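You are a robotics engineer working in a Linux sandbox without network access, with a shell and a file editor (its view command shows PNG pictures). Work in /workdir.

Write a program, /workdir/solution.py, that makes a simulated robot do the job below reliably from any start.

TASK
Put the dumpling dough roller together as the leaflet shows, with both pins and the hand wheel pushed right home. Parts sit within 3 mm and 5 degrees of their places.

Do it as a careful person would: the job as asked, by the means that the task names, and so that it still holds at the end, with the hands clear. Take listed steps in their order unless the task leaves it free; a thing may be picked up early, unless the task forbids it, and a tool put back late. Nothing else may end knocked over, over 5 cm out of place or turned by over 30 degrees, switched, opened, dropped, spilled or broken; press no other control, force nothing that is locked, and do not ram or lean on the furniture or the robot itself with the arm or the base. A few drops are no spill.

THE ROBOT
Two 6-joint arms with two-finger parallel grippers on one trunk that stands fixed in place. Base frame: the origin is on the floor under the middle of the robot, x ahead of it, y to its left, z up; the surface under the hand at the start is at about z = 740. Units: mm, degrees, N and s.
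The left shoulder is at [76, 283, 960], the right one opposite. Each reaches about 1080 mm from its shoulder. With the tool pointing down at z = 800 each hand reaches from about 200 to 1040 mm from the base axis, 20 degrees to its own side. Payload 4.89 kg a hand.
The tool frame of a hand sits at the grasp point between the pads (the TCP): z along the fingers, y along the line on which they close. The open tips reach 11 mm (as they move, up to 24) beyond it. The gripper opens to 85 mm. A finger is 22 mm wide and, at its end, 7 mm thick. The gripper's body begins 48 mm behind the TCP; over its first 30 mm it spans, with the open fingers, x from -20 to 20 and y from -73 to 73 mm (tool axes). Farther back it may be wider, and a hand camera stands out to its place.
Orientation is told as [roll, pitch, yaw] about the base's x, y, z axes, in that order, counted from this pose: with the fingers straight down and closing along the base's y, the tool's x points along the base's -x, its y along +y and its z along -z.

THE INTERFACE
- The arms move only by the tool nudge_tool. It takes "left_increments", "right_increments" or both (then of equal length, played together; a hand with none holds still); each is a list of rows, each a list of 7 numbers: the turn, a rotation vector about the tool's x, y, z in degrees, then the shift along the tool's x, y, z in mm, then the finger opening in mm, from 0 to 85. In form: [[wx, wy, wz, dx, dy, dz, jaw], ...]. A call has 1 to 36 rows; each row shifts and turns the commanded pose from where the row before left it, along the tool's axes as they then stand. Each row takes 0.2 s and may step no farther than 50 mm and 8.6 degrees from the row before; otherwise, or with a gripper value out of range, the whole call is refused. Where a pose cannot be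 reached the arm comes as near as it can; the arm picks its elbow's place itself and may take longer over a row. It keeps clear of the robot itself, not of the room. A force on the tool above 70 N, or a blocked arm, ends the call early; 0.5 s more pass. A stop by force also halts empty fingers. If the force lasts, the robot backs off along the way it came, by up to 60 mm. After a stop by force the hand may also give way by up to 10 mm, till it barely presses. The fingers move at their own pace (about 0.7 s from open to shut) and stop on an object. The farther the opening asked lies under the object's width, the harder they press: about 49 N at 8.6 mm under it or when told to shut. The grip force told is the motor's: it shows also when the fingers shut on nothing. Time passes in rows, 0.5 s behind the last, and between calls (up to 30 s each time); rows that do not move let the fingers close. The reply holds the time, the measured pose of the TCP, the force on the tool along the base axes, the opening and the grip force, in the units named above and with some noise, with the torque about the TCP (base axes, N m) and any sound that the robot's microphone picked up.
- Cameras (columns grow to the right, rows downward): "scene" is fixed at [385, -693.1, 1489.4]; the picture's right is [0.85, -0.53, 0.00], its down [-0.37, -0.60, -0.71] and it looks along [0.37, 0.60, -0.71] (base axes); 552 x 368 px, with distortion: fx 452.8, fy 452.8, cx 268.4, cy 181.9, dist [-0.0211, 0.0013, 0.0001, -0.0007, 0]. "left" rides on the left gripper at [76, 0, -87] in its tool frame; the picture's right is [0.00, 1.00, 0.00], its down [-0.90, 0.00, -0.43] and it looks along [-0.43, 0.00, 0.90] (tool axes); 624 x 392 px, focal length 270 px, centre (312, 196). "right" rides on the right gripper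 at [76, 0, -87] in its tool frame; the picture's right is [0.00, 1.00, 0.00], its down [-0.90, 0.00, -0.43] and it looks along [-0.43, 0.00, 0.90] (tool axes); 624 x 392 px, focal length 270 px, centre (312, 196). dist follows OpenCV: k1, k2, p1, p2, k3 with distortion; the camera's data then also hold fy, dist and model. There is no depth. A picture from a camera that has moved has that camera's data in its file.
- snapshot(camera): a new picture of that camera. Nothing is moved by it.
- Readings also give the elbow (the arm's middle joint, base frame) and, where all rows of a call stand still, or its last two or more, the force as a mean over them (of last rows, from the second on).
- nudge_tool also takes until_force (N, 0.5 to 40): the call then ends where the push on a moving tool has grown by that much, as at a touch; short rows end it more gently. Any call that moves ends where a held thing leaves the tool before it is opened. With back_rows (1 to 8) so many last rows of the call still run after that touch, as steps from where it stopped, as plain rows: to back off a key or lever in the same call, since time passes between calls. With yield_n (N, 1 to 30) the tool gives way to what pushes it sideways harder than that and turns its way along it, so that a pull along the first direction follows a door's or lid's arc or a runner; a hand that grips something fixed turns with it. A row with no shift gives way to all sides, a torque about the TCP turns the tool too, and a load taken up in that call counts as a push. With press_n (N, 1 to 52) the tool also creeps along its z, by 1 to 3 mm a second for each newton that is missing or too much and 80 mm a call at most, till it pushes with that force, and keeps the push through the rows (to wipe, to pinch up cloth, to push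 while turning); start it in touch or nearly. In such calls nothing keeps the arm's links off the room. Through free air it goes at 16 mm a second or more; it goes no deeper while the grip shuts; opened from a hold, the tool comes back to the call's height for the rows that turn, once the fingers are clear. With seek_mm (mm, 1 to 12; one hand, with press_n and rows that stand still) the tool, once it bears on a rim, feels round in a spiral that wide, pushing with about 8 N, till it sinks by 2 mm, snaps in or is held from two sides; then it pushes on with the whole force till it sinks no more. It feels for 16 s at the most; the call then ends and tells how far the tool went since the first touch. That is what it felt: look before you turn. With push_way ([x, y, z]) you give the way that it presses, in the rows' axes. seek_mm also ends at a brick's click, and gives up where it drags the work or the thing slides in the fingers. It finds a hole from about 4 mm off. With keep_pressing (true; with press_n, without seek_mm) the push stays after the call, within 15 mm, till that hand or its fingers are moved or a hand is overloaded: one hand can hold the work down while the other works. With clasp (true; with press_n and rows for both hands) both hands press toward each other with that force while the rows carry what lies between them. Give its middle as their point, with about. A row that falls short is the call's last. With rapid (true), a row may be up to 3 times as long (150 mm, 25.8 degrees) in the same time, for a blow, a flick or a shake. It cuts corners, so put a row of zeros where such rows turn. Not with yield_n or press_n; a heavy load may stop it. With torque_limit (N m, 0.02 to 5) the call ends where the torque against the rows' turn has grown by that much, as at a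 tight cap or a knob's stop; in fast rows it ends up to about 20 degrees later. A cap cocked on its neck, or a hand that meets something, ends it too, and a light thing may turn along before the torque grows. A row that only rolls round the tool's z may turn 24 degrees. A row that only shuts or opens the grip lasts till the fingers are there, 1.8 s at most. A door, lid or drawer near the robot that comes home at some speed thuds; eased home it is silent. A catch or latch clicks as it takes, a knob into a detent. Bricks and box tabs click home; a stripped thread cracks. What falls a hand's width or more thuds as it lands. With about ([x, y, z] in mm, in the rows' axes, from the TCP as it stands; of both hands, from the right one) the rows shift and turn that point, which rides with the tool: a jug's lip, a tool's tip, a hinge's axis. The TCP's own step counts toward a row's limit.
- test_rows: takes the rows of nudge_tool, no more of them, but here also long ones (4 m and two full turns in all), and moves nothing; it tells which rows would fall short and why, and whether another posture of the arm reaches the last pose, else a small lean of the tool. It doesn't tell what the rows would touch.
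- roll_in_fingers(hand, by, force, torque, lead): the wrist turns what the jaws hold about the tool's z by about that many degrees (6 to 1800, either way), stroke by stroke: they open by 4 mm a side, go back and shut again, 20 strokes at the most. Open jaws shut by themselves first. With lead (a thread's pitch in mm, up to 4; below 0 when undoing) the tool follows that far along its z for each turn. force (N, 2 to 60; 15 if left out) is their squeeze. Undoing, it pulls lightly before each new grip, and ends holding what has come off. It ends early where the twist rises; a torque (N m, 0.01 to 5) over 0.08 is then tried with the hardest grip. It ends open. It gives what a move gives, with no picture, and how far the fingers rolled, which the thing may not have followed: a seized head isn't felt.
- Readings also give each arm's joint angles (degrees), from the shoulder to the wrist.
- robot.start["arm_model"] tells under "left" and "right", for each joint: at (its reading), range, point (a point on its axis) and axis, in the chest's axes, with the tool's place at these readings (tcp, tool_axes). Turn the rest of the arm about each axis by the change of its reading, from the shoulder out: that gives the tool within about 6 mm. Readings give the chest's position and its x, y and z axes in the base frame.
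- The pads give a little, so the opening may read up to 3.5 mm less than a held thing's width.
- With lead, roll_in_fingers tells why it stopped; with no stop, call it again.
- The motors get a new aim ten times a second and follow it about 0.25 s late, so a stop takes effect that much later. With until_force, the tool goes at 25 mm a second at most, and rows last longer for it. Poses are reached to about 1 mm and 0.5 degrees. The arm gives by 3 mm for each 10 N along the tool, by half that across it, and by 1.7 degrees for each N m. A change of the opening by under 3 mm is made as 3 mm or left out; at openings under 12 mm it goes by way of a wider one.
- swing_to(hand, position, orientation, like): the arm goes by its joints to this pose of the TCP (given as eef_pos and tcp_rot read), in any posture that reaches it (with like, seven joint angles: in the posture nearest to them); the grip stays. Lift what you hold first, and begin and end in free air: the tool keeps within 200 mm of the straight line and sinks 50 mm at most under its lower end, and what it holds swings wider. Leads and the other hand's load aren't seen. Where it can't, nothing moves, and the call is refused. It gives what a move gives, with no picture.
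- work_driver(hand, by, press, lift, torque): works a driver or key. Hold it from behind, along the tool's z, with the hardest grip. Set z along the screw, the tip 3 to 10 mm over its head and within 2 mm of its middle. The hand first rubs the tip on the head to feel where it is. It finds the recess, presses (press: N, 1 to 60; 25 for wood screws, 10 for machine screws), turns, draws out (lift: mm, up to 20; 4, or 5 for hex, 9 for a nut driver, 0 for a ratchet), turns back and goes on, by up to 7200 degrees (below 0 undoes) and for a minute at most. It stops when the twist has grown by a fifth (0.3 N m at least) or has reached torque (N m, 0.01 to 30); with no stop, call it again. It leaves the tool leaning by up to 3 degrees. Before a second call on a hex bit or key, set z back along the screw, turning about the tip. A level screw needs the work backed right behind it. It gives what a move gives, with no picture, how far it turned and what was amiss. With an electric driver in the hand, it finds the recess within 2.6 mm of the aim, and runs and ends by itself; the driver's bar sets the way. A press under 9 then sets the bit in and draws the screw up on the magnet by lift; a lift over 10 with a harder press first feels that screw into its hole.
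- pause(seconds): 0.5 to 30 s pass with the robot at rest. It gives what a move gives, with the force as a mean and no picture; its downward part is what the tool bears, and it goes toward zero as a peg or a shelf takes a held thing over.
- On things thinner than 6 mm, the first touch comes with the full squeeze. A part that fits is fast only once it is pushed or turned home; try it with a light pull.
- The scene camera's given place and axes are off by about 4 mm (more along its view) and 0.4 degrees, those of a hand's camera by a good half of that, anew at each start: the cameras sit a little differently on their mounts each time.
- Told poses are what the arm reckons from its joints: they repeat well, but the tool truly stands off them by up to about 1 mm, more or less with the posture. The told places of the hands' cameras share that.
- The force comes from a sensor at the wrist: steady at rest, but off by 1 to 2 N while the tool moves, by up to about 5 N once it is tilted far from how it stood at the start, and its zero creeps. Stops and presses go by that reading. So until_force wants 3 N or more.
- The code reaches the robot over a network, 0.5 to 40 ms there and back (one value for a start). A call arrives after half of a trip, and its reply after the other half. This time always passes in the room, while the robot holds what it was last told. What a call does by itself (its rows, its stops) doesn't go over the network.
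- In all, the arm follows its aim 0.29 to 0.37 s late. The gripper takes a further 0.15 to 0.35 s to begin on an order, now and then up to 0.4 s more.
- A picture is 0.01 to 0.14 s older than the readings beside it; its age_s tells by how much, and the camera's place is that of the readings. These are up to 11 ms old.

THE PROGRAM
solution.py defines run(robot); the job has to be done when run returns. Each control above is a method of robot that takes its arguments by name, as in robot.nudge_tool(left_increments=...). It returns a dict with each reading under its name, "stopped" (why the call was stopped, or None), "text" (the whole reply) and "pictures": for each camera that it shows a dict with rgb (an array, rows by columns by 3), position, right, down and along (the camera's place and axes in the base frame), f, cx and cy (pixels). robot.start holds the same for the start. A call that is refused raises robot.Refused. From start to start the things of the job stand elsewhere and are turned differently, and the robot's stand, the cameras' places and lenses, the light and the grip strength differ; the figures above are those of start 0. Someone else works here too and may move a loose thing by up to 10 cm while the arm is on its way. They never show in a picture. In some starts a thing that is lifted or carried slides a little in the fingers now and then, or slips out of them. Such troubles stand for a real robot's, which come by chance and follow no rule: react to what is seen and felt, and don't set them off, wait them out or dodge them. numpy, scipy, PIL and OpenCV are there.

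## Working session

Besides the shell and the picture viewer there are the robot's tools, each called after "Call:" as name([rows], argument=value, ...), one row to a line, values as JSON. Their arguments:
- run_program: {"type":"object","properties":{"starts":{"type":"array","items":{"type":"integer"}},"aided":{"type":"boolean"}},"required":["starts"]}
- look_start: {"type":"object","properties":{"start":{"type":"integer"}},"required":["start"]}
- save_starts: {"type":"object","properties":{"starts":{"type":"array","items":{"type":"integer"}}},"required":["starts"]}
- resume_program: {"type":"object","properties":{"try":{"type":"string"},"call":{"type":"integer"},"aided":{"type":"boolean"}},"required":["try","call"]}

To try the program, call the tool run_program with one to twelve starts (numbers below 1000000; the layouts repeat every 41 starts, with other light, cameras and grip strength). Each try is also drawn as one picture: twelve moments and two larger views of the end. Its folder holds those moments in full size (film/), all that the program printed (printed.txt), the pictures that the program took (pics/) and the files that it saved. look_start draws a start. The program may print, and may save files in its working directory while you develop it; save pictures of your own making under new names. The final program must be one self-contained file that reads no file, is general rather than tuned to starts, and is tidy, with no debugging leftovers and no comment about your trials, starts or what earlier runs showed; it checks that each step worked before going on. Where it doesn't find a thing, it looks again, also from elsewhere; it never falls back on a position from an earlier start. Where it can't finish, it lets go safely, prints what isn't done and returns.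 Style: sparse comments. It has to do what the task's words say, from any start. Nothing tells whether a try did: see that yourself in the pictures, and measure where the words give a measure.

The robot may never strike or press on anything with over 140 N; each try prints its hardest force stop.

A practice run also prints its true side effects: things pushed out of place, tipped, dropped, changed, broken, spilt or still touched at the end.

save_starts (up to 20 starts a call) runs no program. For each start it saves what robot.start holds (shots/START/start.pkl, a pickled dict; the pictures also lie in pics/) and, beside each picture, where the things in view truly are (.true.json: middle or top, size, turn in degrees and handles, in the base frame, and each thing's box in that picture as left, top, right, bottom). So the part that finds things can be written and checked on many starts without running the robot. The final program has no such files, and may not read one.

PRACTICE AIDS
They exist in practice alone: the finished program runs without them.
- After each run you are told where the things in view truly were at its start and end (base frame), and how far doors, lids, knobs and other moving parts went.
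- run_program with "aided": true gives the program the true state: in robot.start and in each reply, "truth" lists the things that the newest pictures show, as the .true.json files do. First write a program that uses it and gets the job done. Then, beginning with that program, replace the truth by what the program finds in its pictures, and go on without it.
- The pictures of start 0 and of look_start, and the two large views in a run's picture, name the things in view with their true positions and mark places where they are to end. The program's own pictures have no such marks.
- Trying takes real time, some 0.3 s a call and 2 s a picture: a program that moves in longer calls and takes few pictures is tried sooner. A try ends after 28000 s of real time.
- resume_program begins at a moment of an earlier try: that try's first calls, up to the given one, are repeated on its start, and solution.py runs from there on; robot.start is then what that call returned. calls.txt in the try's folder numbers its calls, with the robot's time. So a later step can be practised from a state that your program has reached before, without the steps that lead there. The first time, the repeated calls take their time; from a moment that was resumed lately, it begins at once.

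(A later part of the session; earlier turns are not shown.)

View /workdir/pics/m.png

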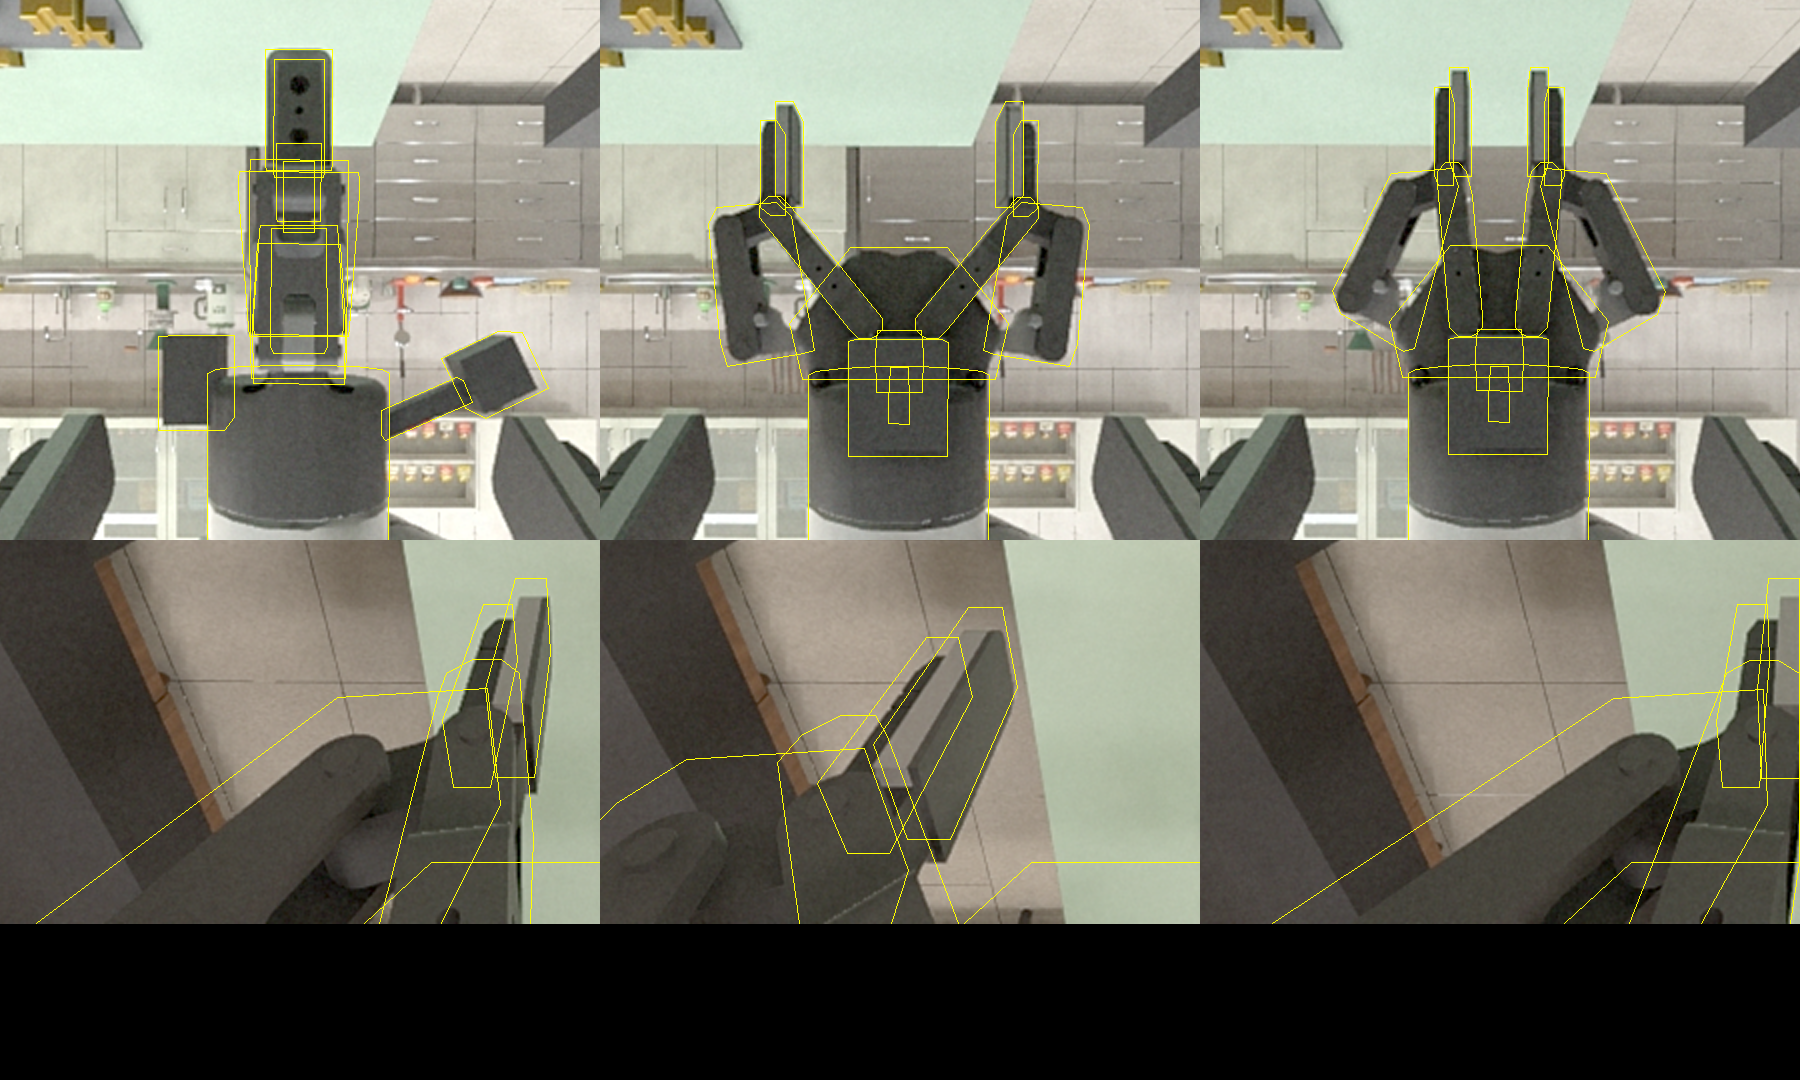

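```bash
cd /workdir; ls -la . src dev runs; wc -l src/*.py dev/*.py
```

```text
.:
total 48
drwxr-xr-x  8 agent agent 4096 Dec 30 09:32 .
drwxr-xr-x 22 root  root  4096 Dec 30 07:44 ..
drwxr-xr-x  2 agent agent 4096 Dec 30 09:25 dev
drwxr-xr-x  2 agent agent 4096 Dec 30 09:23 pics
drwxr-xr-x 10 agent agent 4096 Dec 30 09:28 runs
drwxr-xr-x 46 agent agent 4096 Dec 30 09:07 shots
-rw-r--r--  1 agent agent 9688 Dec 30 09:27 solution.py
drwxr-xr-x  2 agent agent 4096 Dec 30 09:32 src
drwxr-xr-x  3 agent agent 4096 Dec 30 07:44 start0

dev:
total 510284
drwxr-xr-x 2 agent agent      4096 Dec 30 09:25 .
drwxr-xr-x 8 agent agent      4096 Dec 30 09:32 ..
-rw-r--r-- 1 agent agent 261231921 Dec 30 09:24 b22.pkl
-rw-r--r-- 1 agent agent 261235414 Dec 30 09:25 b22b.pkl
-rw-r--r-- 1 agent agent      3217 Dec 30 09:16 base0.py
-rw-r--r-- 1 agent agent      6374 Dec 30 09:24 bundle.py
-rw-r--r-- 1 agent agent      1055 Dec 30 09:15 grip.py
-rw-r--r-- 1 agent agent      1162 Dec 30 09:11 leaf.py
-rw-r--r-- 1 agent agent      1328 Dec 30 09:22 meas.py
-rw-r--r-- 1 agent agent       920 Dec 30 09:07 mont.py
-rw-r--r-- 1 agent agent      4568 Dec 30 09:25 shapefit.py
-rw-r--r-- 1 agent agent       657 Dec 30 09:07 tab.py

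runs:
total 40
drwxr-xr-x 10 agent agent 4096 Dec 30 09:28 .
drwxr-xr-x  8 agent agent 4096 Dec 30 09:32 ..
drwxr-xr-x  3 agent agent 4096 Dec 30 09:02 002_start1
drwxr-xr-x  4 agent agent 4096 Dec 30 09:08 005_start36
drwxr-xr-x  4 agent agent 4096 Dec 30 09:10 006_start36
drwxr-xr-x  4 agent agent 4096 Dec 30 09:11 007_start36
drwxr-xr-x  4 agent agent 4096 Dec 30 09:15 008_start36
drwxr-xr-x  4 agent agent 4096 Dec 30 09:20 009_start22
drwxr-xr-x  4 agent agent 4096 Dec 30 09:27 010_start22
drwxr-xr-x  4 agent agent 4096 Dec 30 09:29 011_start22

src:
total 28
drwxr-xr-x 2 agent agent 4096 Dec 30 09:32 .
drwxr-xr-x 8 agent agent 4096 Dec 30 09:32 ..
-rw-r--r-- 1 agent agent 5652 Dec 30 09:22 a_geom.py
-rw-r--r-- 1 agent agent 3624 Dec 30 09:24 b_models.py
-rw-r--r-- 1 agent agent 4984 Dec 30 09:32 c_kin.py
  162 src/a_geom.py
   77 src/b_models.py
   90 src/c_kin.py
   61 dev/base0.py
  101 dev/bundle.py
   17 dev/grip.py
   22 dev/leaf.py
   23 dev/meas.py
   19 dev/mont.py
   74 dev/shapefit.py
   15 dev/tab.py
  661 total
```

```bash
cd /workdir; cat src/a_geom.py src/b_models.py src/c_kin.py
```

```text
"""Assembles the dumpling dough roller with two arms and their hand cameras."""
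import itertools

import cv2
import numpy as np
from scipy import ndimage
from scipy.spatial import ConvexHull
from scipy.spatial.transform import Rotation

X, Y, Z = np.eye(3)
HANDS = ("left", "right")


# ---------------------------------------------------------------- poses

def unit(v):
    return v / np.maximum(np.linalg.norm(v, axis=-1, keepdims=True), 1e-9)


def pose(p=(0, 0, 0), rot=np.eye(3)):
    T = np.eye(4)
    T[:3, :3], T[:3, 3] = rot, p
    return T


def shift(x=0.0, y=0.0, z=0.0):
    return pose((x, y, z))


def turn(axis, degrees):
    return pose(rot=Rotation.from_rotvec(np.radians(degrees) * np.asarray(axis, float)).as_matrix())


def twist(v):
    """Pose from a shift (mm) and a rotation vector (degrees)."""
    return pose(v[:3], Rotation.from_rotvec(np.radians(v[3:])).as_matrix())


def untwist(T):
    return np.r_[T[:3, 3], np.degrees(Rotation.from_matrix(T[:3, :3]).as_rotvec())]


def inv(T):
    return pose(-T[:3, :3].T @ T[:3, 3], T[:3, :3].T)


def apply(T, pts):
    return np.asarray(pts, float) @ T[:3, :3].T + T[:3, 3]


def moved(T, by):
    return pose(T[:3, 3] + by, T[:3, :3])


def apart(A, B):
    v = untwist(inv(A) @ B)
    return np.linalg.norm(v[:3]), np.linalg.norm(v[3:])


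def between(A, B, t):
    v = untwist(inv(A) @ B)
    return A @ twist(v * t)


def heading(v):
    return np.degrees(np.arctan2(v[1], v[0]))


def angle(a, b):
    return np.degrees(np.arccos(np.clip(unit(a) @ unit(b), -1, 1)))


def swing(a, b):
    """The least rotation that takes direction a to direction b."""
    return turn(unit(np.cross(a, b)), angle(a, b))


# ---------------------------------------------------------------- shapes

def box(xs, ys, zs):
    return np.array(list(itertools.product(xs, ys, zs)), float)


def ring(axis, at, radius, centre=(0, 0), sides=24):
    t = (np.arange(sides) + 0.5) * 2 * np.pi / sides
    flat = np.c_[centre[0] + radius * np.cos(t), centre[1] + radius * np.sin(t)]
    return np.insert(flat, axis, at, axis=1)


def lathe(axis, profile, centre=(0, 0), sides=24):
    return np.vstack([ring(axis, at, r, centre, sides) for at, r in profile])


def prism(axis, ends, outline):
    return np.vstack([np.insert(np.array(outline, float), axis, at, axis=1) for at in ends])


def loop(pts):
    return np.vstack([pts, pts[:1]])


def oblong(axis, at, us, vs):
    return loop(prism(axis, [at], [(us[0], vs[0]), (us[1], vs[0]), (us[1], vs[1]), (us[0], vs[1])]))


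def along_line(a, b, spacing):
    n = max(1, int(round(np.linalg.norm(b - a) / spacing)))
    return a + (np.arange(n)[:, None] + 0.5) / n * (b - a)


class Shape:
    """A union of convex solids, with points along its edges and along drawn lines."""

    def __init__(self, solids, lines=(), spacing=3.0):
        self.solids, planes, rows = [], [], []
        for pts in solids:
            hull = ConvexHull(pts)
            self.solids.append(pts[hull.vertices])
            planes.append(hull.equations[np.unique(hull.equations.round(4) + 0.0, axis=0, return_index=True)[1]])
            normals = hull.equations[:, :3]
            for i, k in np.ndindex(hull.neighbors.shape):
                j = hull.neighbors[i, k]
                if i < j and normals[i] @ normals[j] < 0.9999:
                    a, b = pts[np.delete(hull.simplices[i], k)]
                    rows += [np.r_[p, unit(b - a), normals[i], normals[j]] for p in along_line(a, b, spacing)]
        self.planes = np.vstack(planes)
        self.first = np.cumsum([0] + [len(p) for p in planes[:-1]])
        self.corners = np.vstack(self.solids)
        self.low, self.high = self.corners.min(0), self.corners.max(0)
        self.middle = (self.low + self.high) / 2
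        self.radius = np.linalg.norm(self.corners - self.middle, axis=1).max()
        rows = np.array(rows)
        self.skin = np.vstack([rows[:, :3], self.corners])
        p, t, n1, n2 = np.split(rows, 4, axis=1)
        sharp = (n1 * n2).sum(1) < 0.75
        # an edge of one solid is an edge of the union unless a neighbour continues it flush or buries it
        filled = sum(self.distance(p + 0.1 * (np.cos(a) * n1 + np.sin(a) * np.cross(t, n1))) < 0
                     for a in (np.arange(12) + 0.5) * np.pi / 6)
        keep = np.where(sharp, (filled != 6) & (filled < 12), filled <= 6)
        drawn = np.array([np.r_[q, unit(b - a), np.zeros(6)] for line in lines
                          for a, b in zip(line, line[1:]) for q in along_line(a, b, spacing)]).reshape(-1, 12)
        self.points, self.tangents, self.side1, self.side2 = np.split(np.vstack([rows[keep], drawn]), 4, axis=1)
        self.sharp = np.r_[sharp[keep], np.ones(len(drawn), bool)]

    def distance(self, pts):
        """A lower bound of each point's distance; negative inside."""
        return np.maximum.reduceat(pts @ self.planes[:, :3].T + self.planes[:, 3], self.first, axis=1).min(1)

    def hides(self, eye, pts, margin=-0.15):
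        start = self.planes[:, :3] @ eye + self.planes[:, 3] - margin
        rate = (pts - eye) @ self.planes[:, :3].T
        rate[np.abs(rate) < 1e-9] = 1e-9
        t = -start / rate
        enter = np.maximum.reduceat(np.where(rate < 0, t, 0), self.first, axis=1)
        leave = np.minimum.reduceat(np.where(rate > 0, t, 1), self.first, axis=1)
        return (np.maximum(enter, 0) < np.minimum(leave, 1)).any(1)

    def edges_seen(self, eye):
        ray = eye - self.points
        rim = (ray * self.side1).sum(1) * (ray * self.side2).sum(1) < 0
        index = np.flatnonzero(self.sharp | rim)
        return index[~self.hides(eye, self.points[index])]


# ---------------------------------------------------------------- the parts, each turned as it is built in
# Frame axes: x toward the hand wheel, y away from the label, z up.

def frame_shape():
    solids = [box((-70, 70), (-75, 75), (0, 7))]
    solids += [box((-70, 70), (s * 30.5, s * 75), (7, 10)) for s in (-1, 1)]
    lines = [oblong(2, 10.0, (-45, 45), (-72, -42))]
    for sx in (-1, 1):
        solids.append(box((sx * 44, sx * 70), (-30.5, 30.5), (7, 10)))
        solids.append(box((sx * 47, sx * 65), (-38, 38), (10, 50)))
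        solids.append(box((sx * 47, sx * 65), (-17, 17), (50, 56)))
        for sy in (-1, 1):
            solids.append(box((sx * 51, sx * 65), (sy * 17, sy * 38), (50, 147)))
            solids.append(box((sx * 47, sx * 51), (sy * 17, sy * 27.3), (50, 147)))
            solids.append(box((sx * 47, sx * 51), (sy * 32.7, sy * 38), (50, 147)))
            lines += [loop(ring(1, sy * y, 4.8, (sx * 56, 135), 10)) for y in (17, 38)]
    return Shape(solids, lines)


def block_shape(height, seats, hole=None):
    """Seats: -1 for a half-round seat below, 1 for one on top."""
    h = height / 2
    solids = [box((-12.5, 12.5), (s * 7.5, s * 16), (-h, h)) for s in (-1, 1)]
    solids += [box((sx * 9.8, sx * 12.5), (sy * 16, sy * 21), (-h, h)) for sx in (-1, 1) for sy in (-1, 1)]
    arc = np.radians([0, 36, 72, 108, 144, 180])
    for a, b in zip(arc, arc[1:]):
        solids.append(prism(0, (-12.5, 12.5), [(7.5 * np.cos(t), s * (h - 7.5 * np.sin(t) * (s in seats)))
                                               for t in (a, b) for s in (-1, 1)]))
    lines = [loop(ring(1, y, 4.8, (0, hole), 10)) for y in (-16, 16) if hole is not None]
    return Shape(solids, lines, spacing=2.0)


def roller_shape(square):
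    solids = [lathe(0, [(-41, 20), (41, 20)], sides=32), lathe(0, [(-81, 20.5), (-71, 20.5)]),
              lathe(0, [(-71, 7), (-41, 7)], sides=16), lathe(0, [(41, 7), (76 if square else 71, 7)], sides=16)]
    if square:
        solids.append(np.vstack([box((76, 98.5), (-5, 5), (-5, 5)), box([101], (-3.5, 3.5), (-3.5, 3.5))]))
    return Shape(solids)


def pin_shape():
    return Shape([lathe(1, [(-54.5, 12), (-28, 12)]), lathe(1, [(-28, 4), (47, 4), (54.5, 2)], sides=16)], spacing=2.0)


def tray_shape():
    def outline(z, inset):
        x, y = 42.5 - inset, 29 - inset
        return [(x, y, z), (-x, y, z), (-x, -y, z), (x, -y, z)]

    rims = np.array([outline(-12, 2.5), outline(12, 0), outline(12, 3), outline(-12, 5.5)])
    walls = [rims[:, [k, k - 1]].reshape(-1, 3) for k in range(4)]
    return Shape(walls + [np.array(outline(-12, 5.5) + outline(-9, 5.1))])


def plate_shape(window):
    lo, hi = window
    return Shape([box((-50, 50), (-2, 2), (-59, lo)), box((-50, 50), (-2, 2), (hi, 59))]
                 + [box((s * 40, s * 50), (-2, 2), (lo, hi)) for s in (-1, 1)])


def wheel_shape():
    handle = lathe(0, [(6, 5.5), (42, 8.5), (49, 8), (52, 5)], (0, -44), 16)
    hole = [oblong(0, x, (-5.6, 5.6), (-5.6, 5.6)) for x in (-10, 10)]
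    return Shape([lathe(0, [(-6, 59.5), (6, 59.5)], sides=48), lathe(0, [(-10, 15), (10, 15)]), handle], hole)


def board_shape():
    return Shape([box((-125, 125), (-155, 155), (0, 7))], spacing=6.0)


SHAPES = {"frame": frame_shape(), "tray": tray_shape(), "low": block_shape(16, [1]),
          "tall": block_shape(44, [-1, 1]), "drilled": block_shape(30, [-1], 3.0),
          "square": roller_shape(True), "plain": roller_shape(False), "pin": pin_shape(),
          "yellow": plate_shape((-21, -9)), "green": plate_shape((-29, -1)), "wheel": wheel_shape(),
          "board": board_shape()}


# ---------------------------------------------------------------- arms and hands

UPPER_ARM, FOREARM, WRIST_SIDE, WRIST_STEP, WRIST_TO_TCP = 425.0, 392.2, 134.0, 100.0, 242.0
JOINT_LOW = np.array([-100.0, -45, 8, 20, 22, -168])
JOINT_HIGH = np.array([100.0, 105, 155, 215, 158, 168])
DOWN = pose(rot=np.diag([-1.0, 1, -1]))
CAMERA = pose((76, 0, -87), Rotation.from_matrix([[0, -0.9026, -0.4305], [1, 0, 0], [0, -0.4305, 0.9026]]).as_matrix())


class Chain:
    """Closed-form kinematics of one arm, elbow up. Joint angles are in degrees."""

    def __init__(self, base):
        self.base, self.side = np.array(base, float), np.sign(base[1])

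    def joints(self, T):
        """Joint angles for a pose or a stack of poses; NaN out of reach."""
        x, z = T[..., :3, 0], T[..., :3, 2]
        w = T[..., :3, 3] - WRIST_TO_TCP * z - self.base
        with np.errstate(invalid="ignore"):
            yaw = np.arctan2(w[..., 1], w[..., 0]) + np.arcsin(self.side * WRIST_SIDE / np.hypot(w[..., 0], w[..., 1]))
            out = np.stack([np.cos(yaw), np.sin(yaw), 0 * yaw], -1)
            across = np.cross(Z, out)
            step = unit(np.cross(z, across))
            w = w - WRIST_STEP * step
            r, h = (w * out).sum(-1), w[..., 2]
            elbow = np.arccos((r * r + h * h - UPPER_ARM ** 2 - FOREARM ** 2) / (2 * UPPER_ARM * FOREARM))
            lift = np.arctan2(r, h) - np.arctan2(FOREARM * np.sin(elbow), UPPER_ARM + FOREARM * np.cos(elbow))
            pitch = lift + elbow + np.arctan2(step[..., 2], (step * out).sum(-1))
            swivel = np.arccos(-self.side * (z * across).sum(-1))
        roll = self.side * np.arctan2((np.cross(step, x) * z).sum(-1), -(step * x).sum(-1))
        return np.degrees(np.stack([-self.side * yaw, lift, elbow, pitch, swivel, roll], -1))

    def links(self, q):
        """The elbow, the two wrist points and the tool pose."""
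        yaw, lift, elbow, pitch, swivel, roll = np.radians(q)
        out = np.array([np.cos(yaw), -self.side * np.sin(yaw), 0])
        across = np.cross(Z, out)
        a = self.base + UPPER_ARM * (np.sin(lift) * out + np.cos(lift) * Z)
        b = a + FOREARM * (np.sin(lift + elbow) * out + np.cos(lift + elbow) * Z)
        step = np.cos(pitch - lift - elbow) * out + np.sin(pitch - lift - elbow) * Z
        c = b - self.side * WRIST_SIDE * across
        z = np.sin(swivel) * np.cross(across, step) - self.side * np.cos(swivel) * across
        x = -np.cos(roll) * step + self.side * np.sin(roll) * np.cross(z, step)
        return a, b, c, pose(c + WRIST_STEP * step + WRIST_TO_TCP * z, np.c_[x, np.cross(z, x), z])

    def tool(self, q):
        return self.links(q)[3]

    def balls(self, q):
        """Centres and radii of balls that cover the forearm and the wrist."""
        a, b, c, T = self.links(q)
        wrist = apply(T, (0, 0, -WRIST_TO_TCP))
        centres = np.vstack([np.linspace(a, b, 8), np.linspace(b + 0.25 * (b - c), c, 4),
                             np.linspace(c + 0.3 * (c - wrist), wrist, 4), apply(T, [(0, 0, -200), (0, 0, -270)])])
        return centres, np.r_[np.full(8, 55.0), np.full(10, 50.0)]

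    def strain(self, T):
        """A cost that grows toward the ends of the joint ranges and is infinite beyond them."""
        q = self.joints(T)
        slack = np.nan_to_num(np.minimum(q - JOINT_LOW, JOINT_HIGH - q), nan=-1.0)
        cost = (np.clip(1 - slack / [10, 10, 25, 15, 20, 12], 0, 1) ** 2).sum(-1) * 2
        return np.where((slack > 0).all(-1), cost, np.inf)


def tip_reach(opening):
    """How far the finger tips stand beyond the TCP."""
    return np.sqrt(56.0 ** 2 - (opening / 2 - 7) ** 2) - 32.2


def hand_shape(opening, built={}):
    opening = int(round(np.clip(opening, 0, 85)))
    if opening not in built:
        y, tip = opening / 2, tip_reach(opening)
        corner = np.interp(opening, (0, 25, 58, 85), (61, 66, 69, 71)), np.interp(opening, (0, 25, 85), (-60, -66, -86))
        solids = [prism(0, (-16, 16), [(s * a, b) for s in (-1, 1) for a, b in ((19, -48), (43, -78), (38, -100))]),
                  lathe(2, [(-99, 38), (-200, 38)], sides=12), box((-55, -29), (-16, 16), (-121, -84)),
                  apply(CAMERA, box((-13, 13), (-14, 14), (-26, -1))),
                  prism(1, (-5, 5), [(36, -116), (36, -127), (72, -111), (68, -102)])]
        for s in (-1, 1):
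            solids.append(box((-11, 11), (s * y, s * (y + 7.3)), (tip - 37.5, tip)))
            solids.append(box((-8, 8), (s * (y + 7.3), s * (y + 14)), (tip - 42, tip - 6.5)))
            joints = [(y + 5.7, tip - 46), (13.2, -78)]
            solids.append(np.vstack([ring(0, x, 6.2, (s * a, b), 8) for x in (-19.5, 19.5) for a, b in joints]))
            outer = [(y + 6, tip - 41), (y + 30, tip - 43), (y + 33, tip - 50), corner, (corner[0] - 3, corner[1] - 9), (38, -90)]
            solids.append(prism(0, (-14, 14), [(s * a, b) for a, b in outer]))
        built[opening] = Shape(solids, spacing=6.0)
    return built[opening]
```

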